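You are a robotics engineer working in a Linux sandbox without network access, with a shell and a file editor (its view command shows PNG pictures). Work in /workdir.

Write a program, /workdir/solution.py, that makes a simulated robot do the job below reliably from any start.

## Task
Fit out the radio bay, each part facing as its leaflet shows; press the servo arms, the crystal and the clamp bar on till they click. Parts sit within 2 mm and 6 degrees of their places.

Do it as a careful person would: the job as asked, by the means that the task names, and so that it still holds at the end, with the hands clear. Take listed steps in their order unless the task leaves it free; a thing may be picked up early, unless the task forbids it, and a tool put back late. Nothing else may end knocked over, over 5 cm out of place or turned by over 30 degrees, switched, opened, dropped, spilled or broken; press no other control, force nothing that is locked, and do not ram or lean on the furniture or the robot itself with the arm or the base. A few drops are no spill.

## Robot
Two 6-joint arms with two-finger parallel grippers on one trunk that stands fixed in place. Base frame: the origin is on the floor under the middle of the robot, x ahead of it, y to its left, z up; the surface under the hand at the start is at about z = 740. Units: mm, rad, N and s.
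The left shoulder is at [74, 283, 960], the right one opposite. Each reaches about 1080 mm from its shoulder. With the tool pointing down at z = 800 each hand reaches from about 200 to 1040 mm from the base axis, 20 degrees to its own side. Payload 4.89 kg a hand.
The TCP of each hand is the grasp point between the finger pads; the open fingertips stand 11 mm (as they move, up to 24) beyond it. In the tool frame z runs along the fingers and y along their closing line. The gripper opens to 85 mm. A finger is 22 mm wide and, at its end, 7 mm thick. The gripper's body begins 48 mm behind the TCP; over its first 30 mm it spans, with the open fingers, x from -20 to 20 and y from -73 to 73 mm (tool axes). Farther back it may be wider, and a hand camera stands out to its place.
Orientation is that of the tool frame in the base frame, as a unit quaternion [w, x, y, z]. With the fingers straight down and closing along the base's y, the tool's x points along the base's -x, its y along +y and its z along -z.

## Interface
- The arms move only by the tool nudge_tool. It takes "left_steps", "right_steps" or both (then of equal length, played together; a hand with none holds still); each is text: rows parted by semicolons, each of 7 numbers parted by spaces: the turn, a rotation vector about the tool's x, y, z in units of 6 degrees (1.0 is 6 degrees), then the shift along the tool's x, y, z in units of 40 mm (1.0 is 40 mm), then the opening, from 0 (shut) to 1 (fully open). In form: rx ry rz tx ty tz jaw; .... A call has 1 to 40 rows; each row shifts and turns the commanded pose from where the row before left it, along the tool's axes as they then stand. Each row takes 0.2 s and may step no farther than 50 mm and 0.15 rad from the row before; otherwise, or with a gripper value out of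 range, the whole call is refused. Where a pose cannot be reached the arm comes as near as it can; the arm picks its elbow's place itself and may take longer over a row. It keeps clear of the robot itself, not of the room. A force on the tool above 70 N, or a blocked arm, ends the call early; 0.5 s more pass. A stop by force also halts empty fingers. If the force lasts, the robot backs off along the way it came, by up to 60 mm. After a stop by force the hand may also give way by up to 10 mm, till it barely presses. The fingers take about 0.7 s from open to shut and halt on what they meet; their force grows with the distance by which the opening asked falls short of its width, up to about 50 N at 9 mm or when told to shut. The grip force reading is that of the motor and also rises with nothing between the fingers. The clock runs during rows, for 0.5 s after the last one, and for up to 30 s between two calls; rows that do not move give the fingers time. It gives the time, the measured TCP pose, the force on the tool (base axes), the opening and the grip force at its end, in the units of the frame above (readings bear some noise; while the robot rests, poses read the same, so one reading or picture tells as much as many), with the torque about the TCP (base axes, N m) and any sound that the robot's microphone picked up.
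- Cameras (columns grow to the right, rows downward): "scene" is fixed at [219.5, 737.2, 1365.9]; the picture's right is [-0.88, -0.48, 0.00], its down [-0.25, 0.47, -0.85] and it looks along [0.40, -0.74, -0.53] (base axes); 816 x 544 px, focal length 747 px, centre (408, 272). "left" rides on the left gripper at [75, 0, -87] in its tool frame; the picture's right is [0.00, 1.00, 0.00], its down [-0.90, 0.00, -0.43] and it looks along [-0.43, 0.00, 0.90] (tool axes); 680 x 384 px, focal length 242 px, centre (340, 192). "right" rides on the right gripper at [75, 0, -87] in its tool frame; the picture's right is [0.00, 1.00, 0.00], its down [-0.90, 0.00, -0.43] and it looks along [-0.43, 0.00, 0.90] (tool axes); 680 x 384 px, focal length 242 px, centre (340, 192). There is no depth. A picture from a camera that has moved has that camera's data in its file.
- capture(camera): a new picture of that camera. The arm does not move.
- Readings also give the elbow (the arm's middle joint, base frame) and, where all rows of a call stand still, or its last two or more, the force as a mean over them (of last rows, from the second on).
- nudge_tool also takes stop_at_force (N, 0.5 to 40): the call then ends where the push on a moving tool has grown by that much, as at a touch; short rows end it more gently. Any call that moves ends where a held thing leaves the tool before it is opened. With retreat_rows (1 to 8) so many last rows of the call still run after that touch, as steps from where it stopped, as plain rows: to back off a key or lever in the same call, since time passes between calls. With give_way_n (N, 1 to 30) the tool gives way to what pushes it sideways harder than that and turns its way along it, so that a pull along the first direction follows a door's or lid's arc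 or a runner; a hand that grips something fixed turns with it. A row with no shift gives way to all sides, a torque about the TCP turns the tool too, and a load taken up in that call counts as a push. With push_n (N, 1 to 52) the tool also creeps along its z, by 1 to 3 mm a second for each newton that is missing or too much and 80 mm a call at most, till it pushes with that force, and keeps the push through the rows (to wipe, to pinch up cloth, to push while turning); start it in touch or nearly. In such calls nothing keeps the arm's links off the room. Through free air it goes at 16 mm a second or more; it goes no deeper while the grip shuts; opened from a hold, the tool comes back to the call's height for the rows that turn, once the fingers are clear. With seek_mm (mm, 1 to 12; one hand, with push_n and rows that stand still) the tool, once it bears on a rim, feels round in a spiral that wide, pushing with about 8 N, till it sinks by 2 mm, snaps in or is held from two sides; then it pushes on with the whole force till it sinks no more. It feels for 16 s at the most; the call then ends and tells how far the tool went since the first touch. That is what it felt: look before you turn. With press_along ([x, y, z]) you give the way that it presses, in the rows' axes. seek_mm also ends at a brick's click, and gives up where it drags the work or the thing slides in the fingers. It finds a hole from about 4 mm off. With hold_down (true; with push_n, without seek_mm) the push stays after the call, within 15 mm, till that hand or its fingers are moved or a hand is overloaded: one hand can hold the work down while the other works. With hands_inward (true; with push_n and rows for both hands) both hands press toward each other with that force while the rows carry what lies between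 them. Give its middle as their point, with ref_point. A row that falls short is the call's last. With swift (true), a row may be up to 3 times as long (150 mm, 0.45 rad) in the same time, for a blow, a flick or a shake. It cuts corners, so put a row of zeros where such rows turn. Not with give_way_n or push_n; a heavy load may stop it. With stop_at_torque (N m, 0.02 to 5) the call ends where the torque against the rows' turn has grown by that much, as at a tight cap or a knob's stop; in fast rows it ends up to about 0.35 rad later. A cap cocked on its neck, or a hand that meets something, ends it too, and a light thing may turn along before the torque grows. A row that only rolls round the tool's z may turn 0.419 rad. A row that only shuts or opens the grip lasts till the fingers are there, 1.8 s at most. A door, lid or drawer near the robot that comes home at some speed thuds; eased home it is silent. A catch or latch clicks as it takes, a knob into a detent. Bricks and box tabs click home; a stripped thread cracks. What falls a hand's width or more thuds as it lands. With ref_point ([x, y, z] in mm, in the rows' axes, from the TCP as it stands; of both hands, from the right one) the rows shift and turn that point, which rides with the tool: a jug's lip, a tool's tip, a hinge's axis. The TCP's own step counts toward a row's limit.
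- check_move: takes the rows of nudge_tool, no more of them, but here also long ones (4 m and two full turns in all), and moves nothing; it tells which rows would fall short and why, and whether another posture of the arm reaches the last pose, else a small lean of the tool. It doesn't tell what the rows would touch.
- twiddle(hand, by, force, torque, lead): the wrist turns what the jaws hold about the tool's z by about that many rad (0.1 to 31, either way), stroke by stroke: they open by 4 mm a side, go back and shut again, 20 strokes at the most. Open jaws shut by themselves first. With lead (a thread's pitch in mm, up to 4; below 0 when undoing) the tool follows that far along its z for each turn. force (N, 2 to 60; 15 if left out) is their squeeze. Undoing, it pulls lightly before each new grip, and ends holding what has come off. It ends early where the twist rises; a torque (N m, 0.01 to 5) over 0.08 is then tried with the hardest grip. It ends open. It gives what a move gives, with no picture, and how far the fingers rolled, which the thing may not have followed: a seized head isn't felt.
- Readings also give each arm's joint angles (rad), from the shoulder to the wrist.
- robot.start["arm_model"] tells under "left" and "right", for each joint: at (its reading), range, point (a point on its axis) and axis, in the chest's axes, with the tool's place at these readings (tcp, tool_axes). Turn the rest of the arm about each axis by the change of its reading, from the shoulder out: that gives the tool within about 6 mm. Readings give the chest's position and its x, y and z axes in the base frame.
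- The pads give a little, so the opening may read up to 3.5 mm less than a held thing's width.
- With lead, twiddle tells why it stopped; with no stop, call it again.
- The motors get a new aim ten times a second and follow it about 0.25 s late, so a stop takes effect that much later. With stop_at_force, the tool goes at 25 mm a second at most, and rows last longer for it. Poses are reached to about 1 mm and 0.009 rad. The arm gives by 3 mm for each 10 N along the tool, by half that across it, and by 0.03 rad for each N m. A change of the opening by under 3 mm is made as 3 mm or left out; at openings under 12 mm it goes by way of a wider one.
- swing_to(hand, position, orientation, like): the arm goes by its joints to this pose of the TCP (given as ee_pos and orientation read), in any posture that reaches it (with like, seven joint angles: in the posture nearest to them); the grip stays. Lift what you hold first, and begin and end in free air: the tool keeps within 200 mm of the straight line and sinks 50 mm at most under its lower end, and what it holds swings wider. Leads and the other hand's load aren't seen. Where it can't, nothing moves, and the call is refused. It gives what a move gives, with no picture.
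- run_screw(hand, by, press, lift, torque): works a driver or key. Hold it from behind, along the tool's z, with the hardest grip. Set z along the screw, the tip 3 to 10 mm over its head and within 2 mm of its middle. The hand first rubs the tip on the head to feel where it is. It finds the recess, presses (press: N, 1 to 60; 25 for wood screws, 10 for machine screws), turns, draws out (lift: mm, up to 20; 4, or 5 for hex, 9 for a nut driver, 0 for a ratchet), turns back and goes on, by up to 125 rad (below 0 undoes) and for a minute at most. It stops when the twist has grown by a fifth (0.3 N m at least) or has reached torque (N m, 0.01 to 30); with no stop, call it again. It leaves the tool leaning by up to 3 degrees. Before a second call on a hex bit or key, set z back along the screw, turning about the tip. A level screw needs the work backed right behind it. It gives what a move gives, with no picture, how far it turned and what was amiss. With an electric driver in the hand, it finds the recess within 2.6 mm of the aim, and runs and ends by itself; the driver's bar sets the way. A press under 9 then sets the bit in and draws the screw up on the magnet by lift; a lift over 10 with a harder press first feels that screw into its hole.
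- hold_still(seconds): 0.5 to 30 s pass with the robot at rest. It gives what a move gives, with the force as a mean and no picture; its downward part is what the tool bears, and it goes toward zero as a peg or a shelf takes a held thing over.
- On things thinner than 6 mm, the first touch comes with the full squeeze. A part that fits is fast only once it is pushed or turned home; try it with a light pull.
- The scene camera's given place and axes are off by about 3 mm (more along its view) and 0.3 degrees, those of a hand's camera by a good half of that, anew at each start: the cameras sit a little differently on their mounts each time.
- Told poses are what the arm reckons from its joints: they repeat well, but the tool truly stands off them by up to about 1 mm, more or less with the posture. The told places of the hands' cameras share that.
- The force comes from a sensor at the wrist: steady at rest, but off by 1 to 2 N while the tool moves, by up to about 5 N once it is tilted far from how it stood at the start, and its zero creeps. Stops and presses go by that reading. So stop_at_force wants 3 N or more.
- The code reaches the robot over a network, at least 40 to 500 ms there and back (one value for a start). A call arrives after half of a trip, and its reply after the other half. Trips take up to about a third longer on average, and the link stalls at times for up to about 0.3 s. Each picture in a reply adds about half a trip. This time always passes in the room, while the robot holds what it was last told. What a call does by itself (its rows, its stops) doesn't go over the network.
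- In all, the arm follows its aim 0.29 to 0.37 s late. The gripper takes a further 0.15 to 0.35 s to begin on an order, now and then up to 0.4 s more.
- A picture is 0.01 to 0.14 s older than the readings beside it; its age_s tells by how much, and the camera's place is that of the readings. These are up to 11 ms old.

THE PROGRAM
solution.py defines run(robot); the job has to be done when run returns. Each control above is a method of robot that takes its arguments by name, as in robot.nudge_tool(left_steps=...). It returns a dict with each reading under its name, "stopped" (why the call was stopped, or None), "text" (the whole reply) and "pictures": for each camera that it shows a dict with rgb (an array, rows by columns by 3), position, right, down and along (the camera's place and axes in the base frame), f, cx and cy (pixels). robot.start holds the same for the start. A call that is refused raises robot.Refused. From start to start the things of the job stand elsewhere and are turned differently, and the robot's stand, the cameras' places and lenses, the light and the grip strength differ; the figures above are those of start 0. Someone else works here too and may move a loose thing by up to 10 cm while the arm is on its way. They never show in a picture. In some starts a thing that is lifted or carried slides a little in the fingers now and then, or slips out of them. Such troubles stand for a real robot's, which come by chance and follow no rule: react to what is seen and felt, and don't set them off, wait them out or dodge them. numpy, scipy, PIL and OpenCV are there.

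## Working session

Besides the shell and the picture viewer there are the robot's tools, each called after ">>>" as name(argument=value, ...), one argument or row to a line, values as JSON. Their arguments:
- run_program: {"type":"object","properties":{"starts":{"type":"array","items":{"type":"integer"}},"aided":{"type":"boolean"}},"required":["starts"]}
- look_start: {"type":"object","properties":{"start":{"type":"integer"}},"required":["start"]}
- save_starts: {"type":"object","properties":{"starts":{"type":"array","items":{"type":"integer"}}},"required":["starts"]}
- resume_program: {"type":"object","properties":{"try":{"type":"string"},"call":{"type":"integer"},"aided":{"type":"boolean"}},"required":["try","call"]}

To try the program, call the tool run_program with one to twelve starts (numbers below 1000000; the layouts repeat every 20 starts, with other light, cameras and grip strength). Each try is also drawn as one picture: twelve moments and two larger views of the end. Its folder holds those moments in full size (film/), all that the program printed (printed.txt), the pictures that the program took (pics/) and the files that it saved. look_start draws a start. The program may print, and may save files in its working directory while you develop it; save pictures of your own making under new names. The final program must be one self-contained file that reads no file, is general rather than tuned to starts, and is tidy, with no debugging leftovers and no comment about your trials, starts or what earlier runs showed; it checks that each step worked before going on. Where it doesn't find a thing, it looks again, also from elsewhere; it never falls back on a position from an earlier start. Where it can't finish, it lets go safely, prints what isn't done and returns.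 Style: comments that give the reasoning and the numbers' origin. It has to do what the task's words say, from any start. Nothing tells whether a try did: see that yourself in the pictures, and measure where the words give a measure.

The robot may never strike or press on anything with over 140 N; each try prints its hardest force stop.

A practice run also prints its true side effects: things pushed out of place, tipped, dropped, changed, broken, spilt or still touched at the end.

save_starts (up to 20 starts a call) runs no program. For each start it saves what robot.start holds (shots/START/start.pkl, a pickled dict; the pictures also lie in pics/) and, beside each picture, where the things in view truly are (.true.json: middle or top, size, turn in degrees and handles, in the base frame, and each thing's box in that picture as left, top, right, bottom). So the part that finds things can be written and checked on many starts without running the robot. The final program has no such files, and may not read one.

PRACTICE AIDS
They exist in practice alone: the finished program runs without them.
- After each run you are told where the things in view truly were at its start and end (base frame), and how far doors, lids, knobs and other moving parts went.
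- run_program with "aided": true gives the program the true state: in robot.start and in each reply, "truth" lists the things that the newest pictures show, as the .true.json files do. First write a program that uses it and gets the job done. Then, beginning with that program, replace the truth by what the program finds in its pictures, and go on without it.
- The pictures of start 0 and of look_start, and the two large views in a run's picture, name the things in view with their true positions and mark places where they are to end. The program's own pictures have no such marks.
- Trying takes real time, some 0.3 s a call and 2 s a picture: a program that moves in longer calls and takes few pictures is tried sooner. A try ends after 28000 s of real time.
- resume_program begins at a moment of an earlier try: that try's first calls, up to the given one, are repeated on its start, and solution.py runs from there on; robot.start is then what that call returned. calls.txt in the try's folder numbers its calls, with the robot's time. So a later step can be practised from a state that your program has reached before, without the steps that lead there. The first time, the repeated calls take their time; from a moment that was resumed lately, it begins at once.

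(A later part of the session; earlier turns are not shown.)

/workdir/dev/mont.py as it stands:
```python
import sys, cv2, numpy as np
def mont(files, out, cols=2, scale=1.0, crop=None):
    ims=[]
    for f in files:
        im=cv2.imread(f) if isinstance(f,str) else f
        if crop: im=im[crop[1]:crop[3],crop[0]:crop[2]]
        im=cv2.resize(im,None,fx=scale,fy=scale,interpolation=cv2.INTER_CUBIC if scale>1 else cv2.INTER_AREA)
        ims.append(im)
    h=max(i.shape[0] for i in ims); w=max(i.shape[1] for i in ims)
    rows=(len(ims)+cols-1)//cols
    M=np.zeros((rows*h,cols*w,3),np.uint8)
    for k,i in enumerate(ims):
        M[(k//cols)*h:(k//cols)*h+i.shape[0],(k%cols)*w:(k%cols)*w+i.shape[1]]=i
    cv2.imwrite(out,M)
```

View /workdir/dev/m1.png

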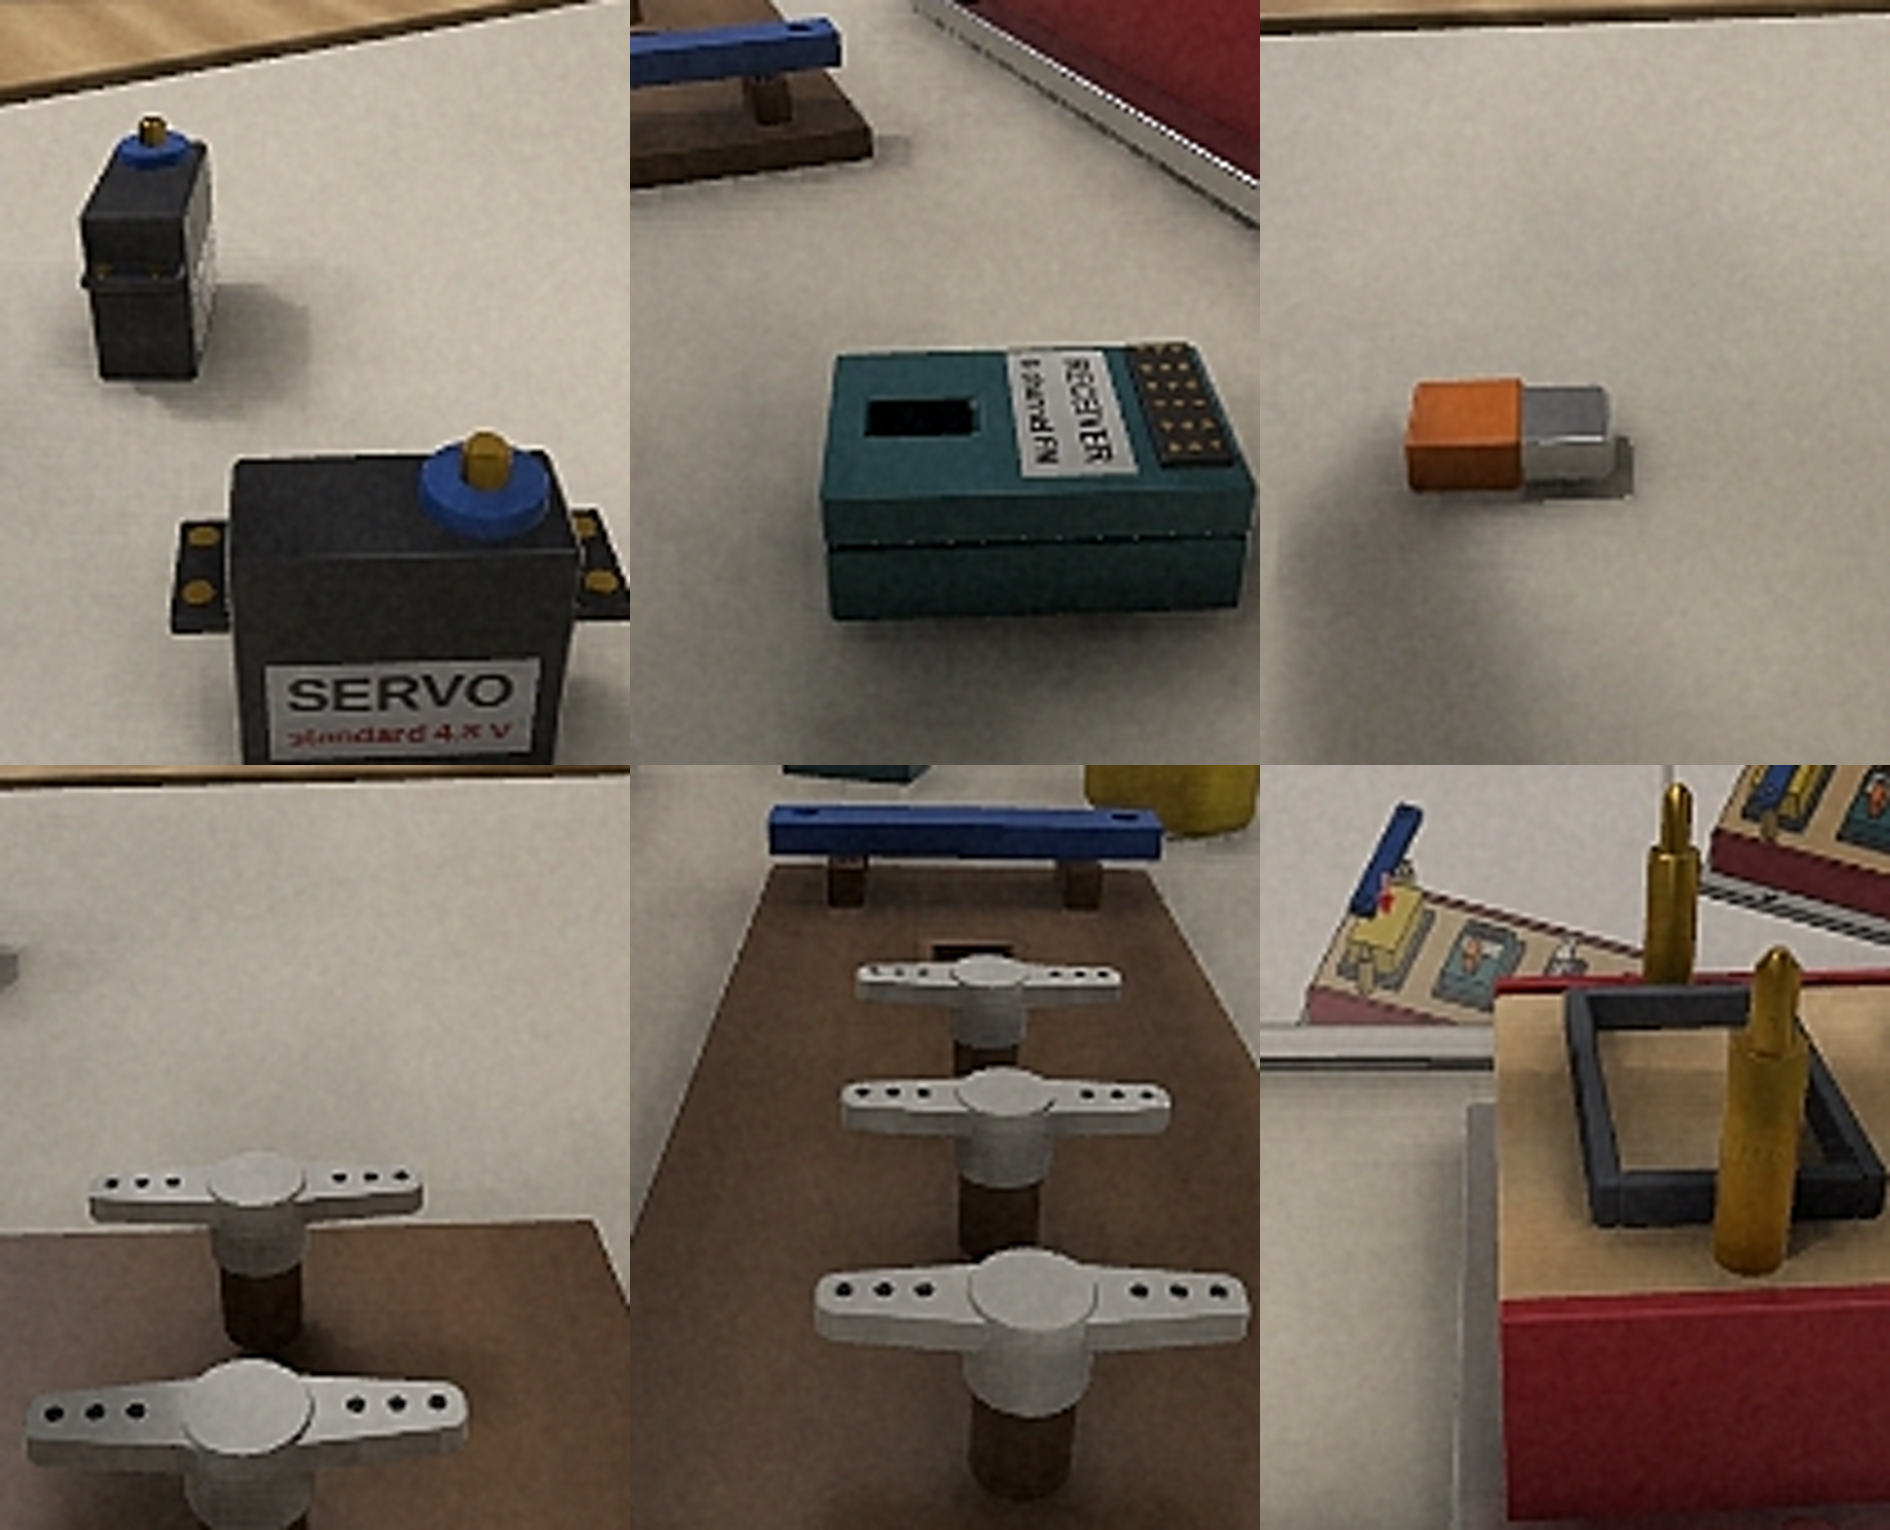

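```bash
cd /workdir; mkdir -p src; cat > src/10_geometry.py <<'E'
import cv2
import numpy as np
from scipy import ndimage
from scipy.spatial import ConvexHull
from scipy.spatial.transform import Rotation

# ------------------------------------------------------------------------------------------------
# Poses: 4 x 4 matrices, mm. Angles are degrees unless a name says otherwise.
# ------------------------------------------------------------------------------------------------

TABLE = 740.0  # height of the table top, from the robot's data sheet


def shift(x=0.0, y=0.0, z=0.0):
    pose = np.eye(4)
    pose[:3, 3] = x, y, z
    return pose


def turn(x=0.0, y=0.0, z=0.0):
    """A turn by this rotation vector."""
    pose = np.eye(4)
    pose[:3, :3] = Rotation.from_rotvec([x, y, z], degrees=True).as_matrix()
    return pose


def inv(pose):
    return np.linalg.inv(pose)


def apply(pose, points):
    return np.asarray(points, float) @ pose[:3, :3].T + pose[:3, 3]


def rotvec(pose):
    return Rotation.from_matrix(pose[:3, :3]).as_rotvec(degrees=True)


def twist(pose):
    """Shift and rotation vector of a pose, as six numbers."""
    return np.r_[pose[:3, 3], rotvec(pose)]


def from_twist(six):
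    return shift(*six[:3]) @ turn(*six[3:])


def apart(a, b):
    """Distance and angle between two poses."""
    six = twist(inv(a) @ b)
    return np.linalg.norm(six[:3]), np.linalg.norm(six[3:])


def heading(vector):
    return np.degrees(np.arctan2(vector[1], vector[0]))


def wrap(angle):
    return (angle + 180.0) % 360.0 - 180.0


DOWN = turn(y=180)  # fingers down, closing along the base's y, the camera on the robot's side


# ------------------------------------------------------------------------------------------------
# Shapes: every thing is a set of painted convex solids. They serve both to predict outlines in a
# picture and to keep the hand clear of things.
# ------------------------------------------------------------------------------------------------

PAINTS = ("pale", "black", "blue", "brass", "yellow", "orange", "teal", "red", "wood", "brown",
          "green", "white", "steel", "veil")
(PALE, BLACK, BLUE, BRASS, YELLOW, ORANGE, TEAL, RED, WOOD, BROWN,
 GREEN, WHITE, STEEL, VEIL) = range(len(PAINTS))
NOTHING = -1  # a ray that meets no solid; VEIL marks solids that hide things but are not matched


class Solid:
    """The convex hull of some points, with its planes and with samples along its edges."""

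    def __init__(self, points, paint):
        hull = ConvexHull(points)
        self.paint = paint
        self.corners = hull.points[hull.vertices]
        self.centre = (self.corners.min(0) + self.corners.max(0)) / 2
        self.radius = np.linalg.norm(self.corners - self.centre, axis=1).max()
        self.planes = hull.equations[np.unique(hull.equations.round(5), axis=0, return_index=True)[1]]
        samples = []
        for i, neighbours in enumerate(hull.neighbors):
            for k, j in enumerate(neighbours):
                one, other = hull.equations[[i, j], :3]
                if j > i and one @ other < 0.99999:
                    a, b = hull.points[np.delete(hull.simplices[i], k)]
                    length = np.linalg.norm(b - a)
                    count = max(1, round(length / (1.5 if length < 60 else 3.0)))
                    for part in (np.arange(count) + 0.5) / count:
                        samples.append(np.r_[a + part * (b - a), (b - a) / length, one, other])
        self.edges = np.array(samples)  # point, direction, and the normals of the two faces


def box(xs, ys, zs, paint):
    """xs, ys, zs: from and to, or one number for a half width about zero."""
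    spans = [(-s, s) if np.isscalar(s) else s for s in (xs, ys, zs)]
    return Solid([(x, y, z) for x in spans[0] for y in spans[1] for z in spans[2]], paint)


def lathe(x, y, profile, paint):
    """A round solid with an upright axis; profile lists (radius, z)."""
    angles = np.arange(20) * np.pi / 10
    return Solid([(x + r * np.cos(a), y + r * np.sin(a), z) for r, z in profile for a in angles], paint)


def rod(x, y, radius, zs, paint):
    return lathe(x, y, [(radius, z) for z in zs], paint)


def rounded(half_x, half_y, zs, radius, paint):
    """A box with all its edges rounded."""
    steps = np.radians([0, 22.5, 45, 67.5, 90] if radius > 2 else [0, 45, 90])
    ball = np.array([(np.cos(a) * np.cos(b), np.sin(a) * np.cos(b), np.sin(b)) for a in steps for b in steps])
    corner = np.array([half_x, half_y, (zs[1] - zs[0]) / 2]) - radius + radius * ball
    signs = [(x, y, z) for x in (-1, 1) for y in (-1, 1) for z in (-1, 1)]
    return Solid(np.vstack([corner * s for s in signs]) + [0, 0, (zs[0] + zs[1]) / 2], paint)


def frame(x, y, inner, wall, zs, paint):
    """Four walls round an opening with the half widths inner."""
    a, b = inner
    return [box((x + s * a, x + s * (a + wall)), (y - b - wall, y + b + wall), zs, paint) for s in (-1, 1)] + \
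           [box((x - a, x + a), (y + s * b, y + s * (b + wall)), zs, paint) for s in (-1, 1)]


class Shape:
    def __init__(self, solids):
        self.solids = solids
        self.paints = np.array([s.paint for s in solids])
        self.corners = np.vstack([s.corners for s in solids])
        self.low, self.high = self.corners.min(0), self.corners.max(0)
        self.centre = (self.low + self.high) / 2
        self.radius = np.linalg.norm(self.corners - self.centre, axis=1).max()
        self.edges = np.vstack([s.edges for s in solids])
        self.owner = np.concatenate([np.full(len(s.edges), i) for i, s in enumerate(solids)])

    def cast(self, eye, rays):
        """For unit rays from eye (own frame): distance to the first solid met, and its index."""
        depth = np.full(len(rays), np.inf)
        index = np.full(len(rays), NOTHING)
        for i, solid in enumerate(self.solids):
            to = solid.centre - eye
            near = np.flatnonzero(to @ to - (rays @ to) ** 2 < solid.radius ** 2)
            if len(near):
                slope = rays[near] @ solid.planes[:, :3].T
                slope[slope == 0] = 1e-12
                reach = -(solid.planes[:, :3] @ eye + solid.planes[:, 3]) / slope
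                enter = np.where(slope < 0, reach, -np.inf).max(1)
                leave = np.where(slope > 0, reach, np.inf).min(1)
                hit = (enter < leave) & (enter > 0) & (enter < depth[near])
                depth[near[hit]], index[near[hit]] = enter[hit], i
        return depth, index

    def distance(self, points):
        """How far points (own frame) are outside the shape, at least; below zero inside."""
        return np.min([(points @ s.planes[:, :3].T + s.planes[:, 3]).max(1) for s in self.solids], axis=0)


E
cat > dev/models_p.py <<'E'
# parametrised models, for measuring dimensions
import sys; sys.path.insert(0,'/workdir/dev')
exec(open('/workdir/src/10_geometry.py').read())
def servo(p):
    s=[rounded(p['hx'],p['hy'],(0,p['top']),p['r'],BLACK), box(p['fx'],p['fy'],(p['f0'],p['f1']),BLACK),
       rod(0,p['sy'],p['dr'],(p['top'],p['d1']),BLUE), lathe(0,p['sy'],[(p['sr'],p['d1']),(p['sr'],p['s1']-0.8),(p['sr']-.8,p['s1'])],BRASS)]
    s+=[rod(a*p['rx'],b*p['ry'],p['rr'],(p['f1'],p['f1']+.3),BRASS) for a in (-1,1) for b in (-1,1)]
    s+=[box((a*p['hx'],a*(p['hx']+.1)),p['ly'],(p['l0'],p['l1']),WHITE) for a in (-1,1)]
    return Shape(s)
P={}
P['servo']=dict(hx=10,hy=20,top=37,r=1.2,fx=9,fy=27,f0=25,f1=27.5,sy=10,dr=7.5,d1=39.5,sr=2.9,s1=45,rx=5,ry=24,rr=1.8,ly=17,l0=4,l1=20)
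def receiver(p):
    return Shape([rounded(p['hx'],p['hy'],(0,p['top']),p['r'],TEAL), box(p['lx'],(p['l0'],p['l1']),(p['top'],p['top']+.1),WHITE),
       box(p['px'],(p['p0'],p['p1']),(p['top'],p['ph']),BLACK), box(p['sx'],(p['s0'],p['s1']),(p['top'],p['top']+.05),BLACK)])
P['receiver']=dict(hx=15,hy=23,top=18,r=1.2,lx=12.5,l0=-1.5,l1=10.5,px=12,p0=13.5,p1=21,ph=19.2,sx=3.3,s0=-18.5,s1=-5.5)
def pack(p): return Shape([rounded(p['hx'],p['hy'],(0,p['top']),p['r'],YELLOW)])
P['pack']=dict(hx=14.5,hy=26,top=29,r=6)
def crystal(p): return Shape([rounded(p['ax'],p['ay'],(0,p['m']+1),1,STEEL),rounded(p['hx'],p['hy'],(p['m'],p['top']),.6,ORANGE)])
P['crystal']=dict(ax=2.8,ay=6,m=10,hx=3.5,hy=7,top=23)
def arm(p):
    w=[Solid([(a*x,b*y,z) for x,y in ((p['w0'],4),(p['w1'],p['L']-1),(p['w1']-1,p['L'])) for a in (-1,1) for z in (p['z0'],p['z1'])],WHITE) for b in (-1,1)]
    return Shape([rod(0,0,p['r'],(0,p['top']),WHITE)]+w+[rod(0,b*y,p['hr'],(p['z1'],p['z1']+.05),BLACK) for b in (-1,1) for y in (p['h0'],(p['h0']+p['h1'])/2,p['h1'])])
P['arm']=dict(r=5.8,top=9.7,w0=4.2,w1=2.7,L=19,z0=6.3,z1=9.3,hr=.9,h0=9.5,h1=16.5)
def bar(p): return Shape([box(p['hx'],p['hy'],(0,p['top']),BLUE)]+[rod(0,b*p['y'],p['r'],(p['top'],p['top']+.05),BLACK) for b in (-1,1)])
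P['bar']=dict(hx=7,hy=43,top=8,y=35,r=3)
def bay(p):
    d=p['deck']; d0=d-p['th']
    xs=[-p['wx']]+[p['x0']+p['pitch']*k+s*p['cx'] for k in range(3) for s in (-1,1)]+[p['wx']]
    s=[box((xs[k],xs[k+1]),p['cy'],(d0,d),WOOD) for k in (0,2,4,6)]
    s+=[box(p['wx'],(b*p['cy'],b*p['wy']),(d0,d),WOOD) for b in (-1,1)]
    s+=[box((b*p['wx'],b*(p['wx']-4)),p['wy'],(5,d0),WOOD) for b in (-1,1)]
    s+=[box(p['wx']-4,p['wy'],(5,d0),BLACK)]
    s+=[box(p['rx'],(b*p['wy'],b*p['ry']),(p['base'],p['rz']),RED) for b in (-1,1)]
    s+=[box(135,60,(0,p['base']),STEEL)]
    s+=frame(p['ax'],0,(p['aix'],p['aiy']),p['aw'],(d,p['az']),BLACK)+frame(p['bx'],0,(p['bix'],p['biy']),p['bw'],(d,p['bz']),BLACK)
    for b in (-1,1):
        s+=[rod(p['px'],b*p['py'],p['pr'],(d,p['pz']),BRASS),lathe(p['px'],b*p['py'],[(p['nr'],p['pz']),(p['nr'],p['nz']),(.8,p['tz'])],BRASS)]
    return Shape(s)
P['bay']=dict(deck=41,th=3,wx=128,wy=44,x0=13,pitch=45,cx=10.6,cy=20.6,rx=128,ry=47,rz=43,base=5,ax=-36,aix=15.6,aiy=23.6,aw=4,az=46,bx=-97,bix=15.2,biy=26.7,bw=4,bz=49,px=-97,py=35,pr=4,pz=70,nr=2.5,nz=80,tz=83)
def board(p):
    t=p['top']
    s=[box(p['hx'],p['hy'],(0,t),BROWN)]+[rod(p['x0']+35*k,p['y0'],p['pr'],(t,20),BROWN) for k in range(3)]
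    return Shape(s)
P['board']=dict(hx=102.5,hy=46,top=8,x0=-82.5,y0=0,pr=4.5)
F=dict(servo=servo,receiver=receiver,pack=pack,crystal=crystal,arm=arm,bar=bar,bay=bay,board=board)
E
cat > src/30_views.py <<'E'
# ------------------------------------------------------------------------------------------------
# Pictures
# ------------------------------------------------------------------------------------------------

# The hand camera in the tool frame, from the data sheet: columns are right, down, along, place.
MOUNT = np.array([[0.0, -0.9026, -0.4305, 75.0],
                  [1.0, 0.0, 0.0, 0.0],
                  [0.0, -0.4305, 0.9026, -87.0],
                  [0.0, 0.0, 0.0, 1.0]])
MOUNT[:3, :3] = Rotation.from_matrix(MOUNT[:3, :3]).as_matrix()


def camera_pose(picture):
    pose = shift(*picture["position"])
    axes = np.column_stack([picture["right"], picture["down"], picture["along"]])
    pose[:3, :3] = Rotation.from_matrix(axes).as_matrix()
    return pose


def table_colour(rgb):
    """The table fills most of a picture's upper half and is the brightest large, nearly grey area."""
    pixels = rgb[:rgb.shape[0] * 5 // 9:2, ::2].reshape(-1, 3).astype(float)
    grey = pixels[np.ptp(pixels, axis=1) < 0.3 * pixels.max(1)]
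    bright = grey[grey.sum(1) >= np.median(grey.sum(1))]
    return np.median(bright, axis=0)


def colour_features(colours):
    """Redness, blueness and brightness of colours given relative to the table's, as logarithms,
    so that shade changes only the last. The added 0.1 calms the grain in dark areas."""
    red, green, blue = np.moveaxis(np.log(np.maximum(colours, 0) + 0.1), -1, 0)
    return np.stack([red - green, blue - green, (red + green + blue) / 3], axis=-1)


def likeness(colours):
    """For each paint, how well colours go with it: 1 at its typical colour, falling toward 0."""
    features = colour_features(colours).astype(np.float32)
    out = np.empty(features.shape[:-1] + (len(PALETTE),), np.float32)
    for paint, (typical, spread) in PALETTE.items():
        off = (features - np.float32(typical)) / np.float32(spread)
        out[..., paint] = (1 + (off * off).sum(-1) / 6) ** -4
    return out


class View:
    """A picture with its camera, and with the hand that hides a part of it."""

    def __init__(self, picture, pose, white, tool=None, gap=None):
        self.pose, self.tool, self.gap = pose, tool, gap
        self.f = picture["f"]
        self.middle = np.array([picture["cx"], picture["cy"]]) - 0.5  # pixel centres are whole numbers
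        self.size = np.array(picture["rgb"].shape[1::-1])
        self.colours = cv2.GaussianBlur(picture["rgb"].astype(np.float32) / np.float32(white), (0, 0), 0.6)
        self.fingers = [] if tool is None else [(gripper(round(gap * 2) / 2), tool)]

    @cached_property
    def odds(self):
        """For each pixel and paint: how that paint fares against the best fitting one, 0 to 1."""
        like = likeness(self.colours)
        return like / np.maximum(like.max(-1, keepdims=True), 0.02)

    def project(self, points):
        local = apply(inv(self.pose), points)
        return self.middle + self.f * local[..., :2] / np.maximum(local[..., 2:], 1.0)

    def inside(self, pixels, margin=1):
        return ((pixels >= margin) & (pixels <= self.size - 1 - margin)).all(-1)

    def rays(self, pixels):
        local = np.concatenate([(pixels - self.middle) / self.f, np.ones(pixels.shape[:-1] + (1,))], -1)
        return local @ self.pose[:3, :3].T / np.linalg.norm(local, axis=-1, keepdims=True)

    def on_level(self, pixels, z):
        """Where the rays through pixels meet the height z."""
        rays, eye = self.rays(np.asarray(pixels, float)), self.pose[:3, 3]
        return eye + rays * (z - eye[2]) / np.minimum(rays[..., 2:], -1e-3)

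    def cast(self, pixels, things):
        """What pixels show of things (shape, pose): depth, number of the thing and solid, paint."""
        rays = self.rays(pixels)
        depth = np.full(len(rays), np.inf)
        thing, solid, paint = np.full((3, len(rays)), NOTHING)
        for number, (shape, pose) in enumerate(things + self.fingers):
            found, index = shape.cast(apply(inv(pose), self.pose[:3, 3]), rays @ pose[:3, :3])
            nearer = found < depth
            depth[nearer], thing[nearer], solid[nearer] = found[nearer], number, index[nearer]
            paint[nearer] = shape.paints[index[nearer]]
        return depth, thing, solid, paint


def sample(image, pixels):
    """Bilinear samples; pixels has two axes before the last."""
    spots = pixels.astype(np.float32)
    return cv2.remap(image, spots[..., 0], spots[..., 1], cv2.INTER_LINEAR, borderMode=cv2.BORDER_REPLICATE)


def outline(view, shape, pose, others):
    """The points where the shape's paint should change in the picture. Gives for each the point
    (own frame), its pixel, the outward normal in the picture and the paints on both sides."""
    eye = apply(inv(pose), view.pose[:3, 3])
    to_eye = eye - shape.edges[:, :3]
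    facing = [(to_eye * shape.edges[:, k:k + 3]).sum(1) > 0 for k in (6, 9)]
    keep = np.flatnonzero((facing[0] != facing[1]) & (shape.paints[shape.owner] != VEIL))
    keep = keep[view.inside(view.project(apply(pose, shape.edges[keep, :3])), 4)]
    edges, owner = shape.edges[keep], shape.owner[keep]
    pixels = view.project(apply(pose, edges[:, :3]))
    along = view.project(apply(pose, edges[:, :3] + 0.1 * edges[:, 3:6])) - pixels
    normals = along[:, ::-1] * [1, -1] / (np.linalg.norm(along, axis=1, keepdims=True) + 1e-9)
    outward = view.project(apply(pose, edges[:, :3] + 0.1 * (edges[:, 6:9] + edges[:, 9:12]))) - pixels
    normals *= np.sign((normals * outward).sum(1, keepdims=True))
    things = [(shape, pose)] + list(others)
    _, thing, solid, inner = view.cast(pixels - 1.0 * normals, things)
    depth, _, _, outer = view.cast(pixels + 1.0 * normals, things)
    good = (thing == 0) & (solid == owner) & (outer != inner) & (outer != VEIL)
    good &= depth > np.linalg.norm(to_eye[keep], axis=1) - 2.0  # not the rim of something nearer
    return edges[good, :3], pixels[good], normals[good], inner[good], outer[good]


def find_edges(view, pixels, normals, inner, outer, reach):
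    """Along each normal: the offset (px) of the step from the inner paint to the outer, and how
    much to trust it."""
    offsets = np.arange(-reach - 3, reach + 3.01, 0.5)
    spots = pixels[:, None] + offsets[None, :, None] * normals[:, None]
    colours = np.sqrt(np.maximum(sample(view.colours, spots), 0))
    like = likeness(colours ** 2)
    like /= np.maximum(like.max(-1, keepdims=True), 0.02)
    rows = np.arange(len(pixels))
    own = like[rows, :, inner]
    beyond = np.where((outer == NOTHING)[:, None], 1 - 0.9 * own, like[rows, :, outer] * (1 - 0.5 * own))
    step = np.zeros(own.shape)
    step[:, 1:-1] = np.linalg.norm(colours[:, 2:] - colours[:, :-2], axis=-1)
    # The paints are judged 1.5 and 2.5 px to each side, where the blur has faded.
    score = step[:, 6:-6] * (np.maximum(own[:, 3:-9], own[:, 1:-11]) + 0.02)
    score *= np.maximum(beyond[:, 9:-3], beyond[:, 11:-1]) + 0.1
    score *= np.exp(-0.5 * (offsets[6:-6] / reach) ** 2)
    best = score.argmax(1) + 6
    for _ in range(2):  # climb to the very top of the step, then take its centre of mass
        best = np.clip(best + step[rows[:, None], best[:, None] + [-1, 0, 1]].argmax(1) - 1, 4, len(offsets) - 5)
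    around = best[:, None] + np.arange(-3, 4)
    mass = np.maximum(step[rows[:, None], around] - 0.5 * step[rows, best][:, None], 0) + 1e-9
    return (mass * offsets[around]).sum(1) / mass.sum(1), np.clip(score.max(1) / 0.04, 0, 1)


def fit(views, shape, pose, slack, others=(), reaches=(6, 4, 2.5, 2, 2)):
    """Moves a shape till its outline lies on the edges in the views. slack: how far it may be off,
    along and about the base's axes (mm, degrees). Gives the pose and the share of the outline found."""
    start, moved, share = pose, np.zeros(6), 0.0
    pivot = apply(pose, shape.centre)
    slack = np.asarray(slack, float) + 1e-4
    for reach in reaches:
        rows, misses, trusts = [], [], []
        for view in views:
            points, pixels, normals, inner, outer = outline(view, shape, pose, others)
            if len(points):
                miss, trust = find_edges(view, pixels, normals, inner, outer, reach)
                world = apply(pose, points)
                lever = world - pivot - moved[:3]
                motions = list(np.eye(3)) + [np.cross(axis, lever) * np.pi / 180 for axis in np.eye(3)]
                rows.append(np.column_stack([((view.project(world + 0.01 * m) - pixels) * normals).sum(1) * 100
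                                             for m in motions]))
                misses.append(miss)
                trusts.append(trust)
        if not rows:
            return start, 0.0
        rows, misses, trusts = np.vstack(rows), np.concatenate(misses), np.concatenate(trusts)
        step = np.zeros(6)
        for width in np.geomspace(reach, max(0.5, reach / 5), 6):
            # Neighbouring samples err together, so each counts as if it were good to 1 px only.
            weights = trusts / (1 + ((misses - rows @ step) / width) ** 2) ** 2
            step = np.linalg.solve(rows.T * weights @ rows + np.diag(slack ** -2),
                                   rows.T @ (weights * misses) - moved / slack ** 2)
        moved += step
        pose = shift(*(pivot + moved[:3])) @ turn(*moved[3:]) @ shift(*-pivot) @ start
        share = np.mean(trusts * (np.abs(misses - rows @ step) < 1.0))
    return pose, share


E
python3 - <<'E'
import sys,pickle,cv2; sys.path.insert(0,'/workdir/dev')
import numpy as np
from mont import *
log=pickle.load(open('/workdir/runs/005_start2/log.pkl','rb'))
ims=[c['pictures']['left']['rgb'][:,:,::-1] for n,o,c in log if n=='jaw']
print([o['left_finger_gap'] for n,o,c in log if n=='jaw'])
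mont([ims[0][205:345,190:490],ims[3][205:345,190:490]],'/workdir/dev/m1.png',1,6)
E
```

```text
[85.2, 59.1, 42.4, 30.4, 21.2, 12.3, 0.0, 84.8]
```

View /workdir/dev/m1.png

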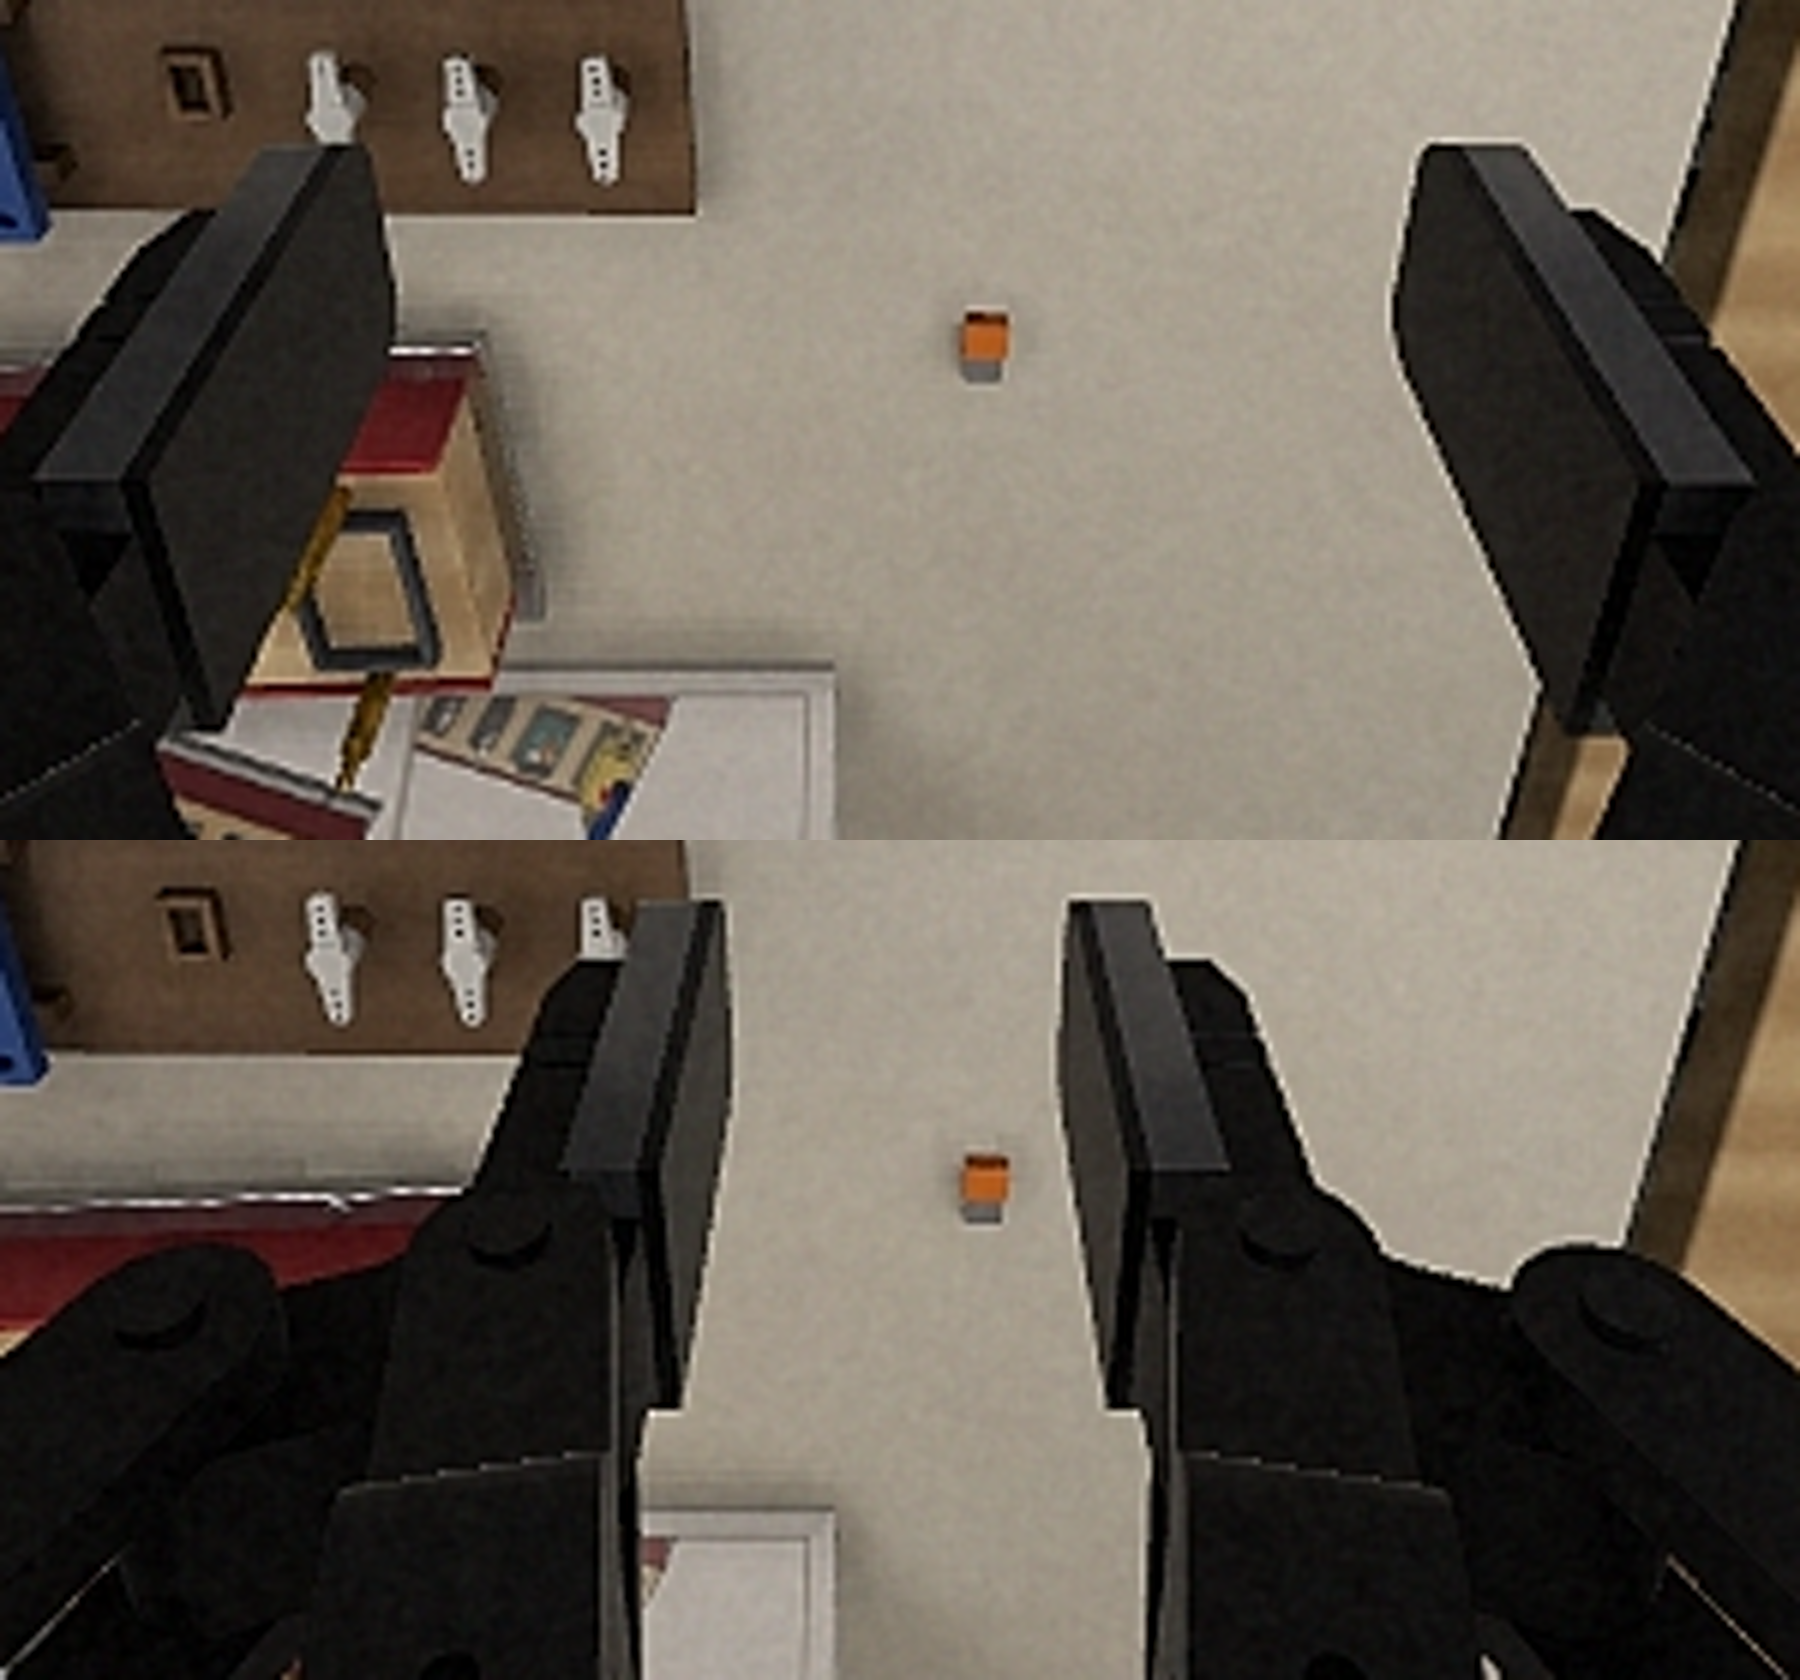

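```bash
cd /workdir; cat > dev/common.py <<'E'
import sys,pickle; sys.path.insert(0,'/workdir/dev')
from functools import cached_property, lru_cache
exec(open('/workdir/dev/models_p.py').read())
from mont import mont
np.set_printoptions(precision=2,suppress=True,linewidth=170)
exec(open('/workdir/src/30_views.py').read())
def fingertip(gap): return -33.0+np.sqrt(57.5**2-(gap/2-5.5)**2)-0.2
P['pad']=dict(w=11,t=7.3,L=37.5,r=4,dz=0,dy=0)
def pads(p,gap):
    h=gap/2+p['dy']; tip=fingertip(gap)+p['dz']; r=p['r']
    prof=[(p['w'],tip-p['L'])]+[(p['w']-r+r*np.cos(a),tip-r+r*np.sin(a)) for a in np.radians([0,30,60,90])]
    return [Solid([(a*x,s*y,z) for x,z in prof for a in (-1,1) for y in (h,h+p['t'])],BLACK) for s in (-1,1)]
def linkage(gap):
    h,tip=gap/2,fingertip(gap)
    def link(half,pts,r):
        ring=[(r*np.cos(a),r*np.sin(a)) for a in np.arange(8)*np.pi/4]
        return [Solid([(x,s*(y+dy),z+dz) for x in (-half,half) for y,z in pts for dy,dz in ring],VEIL) for s in (-1,1)]
    knuckle=(h+7.7,tip-44.5); elbow=(h+25.6,tip-51)
    s=link(8,[(h+9,tip-8),(h+10,tip-40)],5)+link(14,[knuckle,elbow],7)+link(20,[knuckle,(13.2,-77.5)],7)+link(14,[elbow,(64,-82)],8)
    s+=[box(20,30,(-70,-48),VEIL),rod(0,0,40,(-240,-62),VEIL)]
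    return s
@lru_cache(None)
def gripper(gap): return Shape(pads(P['pad'],gap)+linkage(gap))
def cf(*rgb): return colour_features(np.array(rgb)/np.array([165,158,143.]))
PALETTE={PALE:(cf(150,144,130),(.05,.06,.3)),BLACK:(cf(35,35,35),(.08,.1,.3)),BLUE:(cf(40,62,120),(.15,.2,.3)),BRASS:(cf(115,80,20),(.1,.25,.3)),
 YELLOW:(cf(155,125,15),(.08,.3,.25)),ORANGE:(cf(175,85,20),(.15,.2,.25)),TEAL:(cf(35,68,68),(.15,.1,.3)),RED:(cf(115,25,32),(.25,.12,.3)),
 WOOD:(cf(160,128,88),(.05,.08,.2)),BROWN:(cf(90,62,42),(.08,.08,.3)),GREEN:(cf(35,80,35),(.15,.15,.3)),WHITE:(cf(175,173,168),(.05,.06,.25)),STEEL:(cf(100,100,100),(.06,.07,.3))}
def mkview(o,c,side='left',mount=MOUNT,white=None):
    pic=c['pictures'][side]
    tool=camera_pose(pic)@inv(MOUNT); tool[:3,3]=o[side+'_ee_pos']
    v=View(pic,tool@mount,table_colour(pic['rgb']) if white is None else white,tool,o[side+'_finger_gap']); v.rgb=pic['rgb']
    return v
def overlay(v,things,scale=5,pad=12,edges=True,box_=None,reach=2):
    im=cv2.resize(np.ascontiguousarray(v.rgb[:,:,::-1]),None,fx=scale,fy=scale,interpolation=cv2.INTER_CUBIC)
    allp=[]
    for i,(sh,T) in enumerate(things):
        pts,px,n,a,b=outline(v,sh,T,things[:i]+things[i+1:]); allp.append(px)
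        if not len(px): continue
        m,w=find_edges(v,px,n,a,b,reach)
        for p,q,ww in zip(px,px+m[:,None]*n,w):
            cv2.circle(im,tuple(((p+.5)*scale).astype(int)),1,(0,255,0),-1)
            if edges and ww>.3: cv2.circle(im,tuple(((q+.5)*scale).astype(int)),1,(255,0,255),-1)
    allp=np.vstack(allp)
    if box_ is None:
        if not len(allp): return im[:10,:10]
        lo=np.maximum(allp.min(0)-pad,0); hi=allp.max(0)+pad
    else: lo,hi=np.array(box_[:2]),np.array(box_[2:])
    lo=(lo*scale).astype(int); hi=(hi*scale).astype(int)
    return im[lo[1]:hi[1],lo[0]:hi[0]]
E
cat > dev/t1.py <<'E'
from common import *
import time
log=pickle.load(open('/workdir/runs/005_start2/log.pkl','rb'))
ims=[]
for n,o,c in log[:8]:
    v=mkview(o,c); g=gripper(v.gap); v.fingers=[]
    T,sh=fit([v],g,v.tool,[2,2,2,.01,.01,.01])
    print(v.gap,twist(inv(v.tool)@T),sh)
    yy,xx=np.mgrid[0:384,0:680]; px=np.stack([xx.ravel(),yy.ravel()],1).astype(float)
    m=(v.cast(px,[(g,T)])[1]>=0).reshape(384,680).astype('u1')
    im=v.rgb[:,:,::-1].copy(); im=cv2.convertScaleAbs(im,alpha=1.5); cv2.drawContours(im,cv2.findContours(m,cv2.RETR_LIST,cv2.CHAIN_APPROX_NONE)[0],-1,(0,255,0),1); ims.append(im[190:])
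mont([ims[i] for i in (0,1,3,6)],'/workdir/dev/m1.png',1,2.2)
bay_=bay(P['bay']); T0=shift(695,-6,740)@turn(z=-87)
for n,o,c in log:
    if n=='bay':
        v=mkview(o,c); t=time.time(); T,sh=fit([v],bay_,T0,[3,3,3,1,1,1],reaches=(8,6,4,2.5,2)); print(twist(T)-twist(T0),sh,time.time()-t)
        ims.append(overlay(v,[(bay_,T)],3))
mont([ims[i] for i in (8+10,8+25)],'/workdir/dev/m2.png',1)
E
cd dev; python3 t1.py
```

```text
85.2 [-0.45 -0.37  0.3   0.   -0.    0.  ] 0.875
59.1 [-0.13 -0.39 -0.34  0.   -0.    0.  ] 0.8340591284963984
42.4 [-0.45 -0.41 -0.09  0.   -0.    0.  ] 0.851063829787234
30.4 [-0.33 -0.41 -0.33  0.   -0.    0.  ] 0.8617021276595744
21.2 [ 0.35 -0.41 -1.61  0.   -0.    0.  ] 0.8806675016867629
12.3 [ 0.22 -0.45 -1.45  0.    0.    0.  ] 0.8369565217391305
0.0 [-0.6  1.3 -0.3 -0.  -0.   0. ] 0.6319521110285965
84.8 [-0.31 -0.39  0.31 -0.   -0.    0.  ] 0.8777777777777778
[-0.95 -0.37 -0.47 -0.27  0.29 -0.12] 0.6884128334633562 0.1255042552947998
[-0.7  -0.41 -0.89 -0.04  0.07 -0.03] 0.6062077563726775 0.1114356517791748
[-0.17  1.34  0.57  0.11 -0.05 -0.15] 0.7048388321100844 0.08463311195373535
[-0.47  0.47 -0.14 -0.51 -0.09 -0.13] 0.7214714068507593 0.05563998222351074
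[ 0.65 -0.63 -1.38  0.08 -0.83 -0.26] 0.7397057167763992 0.12813520431518555
[ 0.32 -1.28 -0.77 -0.42 -0.66 -0.11] 0.6058622431172368 0.11062026023864746
[ 1.07 -0.18 -0.8  -0.05 -1.84 -0.61] 0.5518978076341243 0.10697031021118164
[ 0.33  0.64  0.58  0.75 -0.8  -0.05] 0.7264860062975899 0.0782015323638916
[ 1.27  0.13 -1.12 -0.15 -1.2  -0.35] 0.7062225130786597 0.1306743621826172
[ 1.44 -0.5  -0.92  0.43 -0.89 -0.19] 0.7061322749517037 0.13330841064453125
[ 1.41  0.09 -1.06  0.32 -0.91 -0.16] 0.5839702483872318 0.13895964622497559
[ 1.21  0.33 -0.81 -0.01 -0.85 -0.4 ] 0.6171597275777732 0.12321615219116211
[ 0.04  0.78  0.93 -1.   -0.3  -0.36] 0.759740634942193 0.12655138969421387
[ 0.25  0.53  0.37 -1.16 -1.37 -0.39] 0.6190956332808119 0.10277843475341797
[ 0.78  1.43  0.3   0.74 -1.02 -0.19] 0.6684812078404438 0.11102056503295898
[ 1.13  0.73 -0.09 -0.1  -0.77 -0.1 ] 0.7195232229022357 0.10775160789489746
[ 0.34  0.73  1.44 -0.24 -0.57 -0.09] 0.7631177920083563 0.12981820106506348
[-0.09  0.66  2.33 -2.25 -1.79  0.01] 0.6421906969180358 0.09346556663513184
[ 0.8   0.99  1.79  0.01 -1.35 -0.2 ] 0.6113943611786959 0.09348320960998535
[ 0.76  1.35  1.32  0.63 -0.55 -0.14] 0.7591115679054398 0.09779047966003418
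[ 0.07  1.69  0.92 -0.56 -0.28  0.14] 0.7207639884827259 0.1313018798828125
[-1.81  0.83 -1.17 -1.24  0.53  0.15] 0.62847985896355 0.11525297164916992
[-0.42  1.98  0.66 -0.1  -0.37 -0.09] 0.6659638669031724 0.12392950057983398
[ 0.15  1.69  0.44  0.14 -0.28 -0.15] 0.7095185685104115 0.11664676666259766
[ 0.74  0.81 -0.02 -0.76 -1.77 -0.36] 0.738782557991168 0.11817431449890137
[ 2.93 -0.79 -0.57  0.49 -0.8  -0.23] 0.7226952971183508 0.12927699089050293
[ 0.45  0.93  0.6  -0.31  0.03 -1.05] 0.5605141476944719 0.13283061981201172
```

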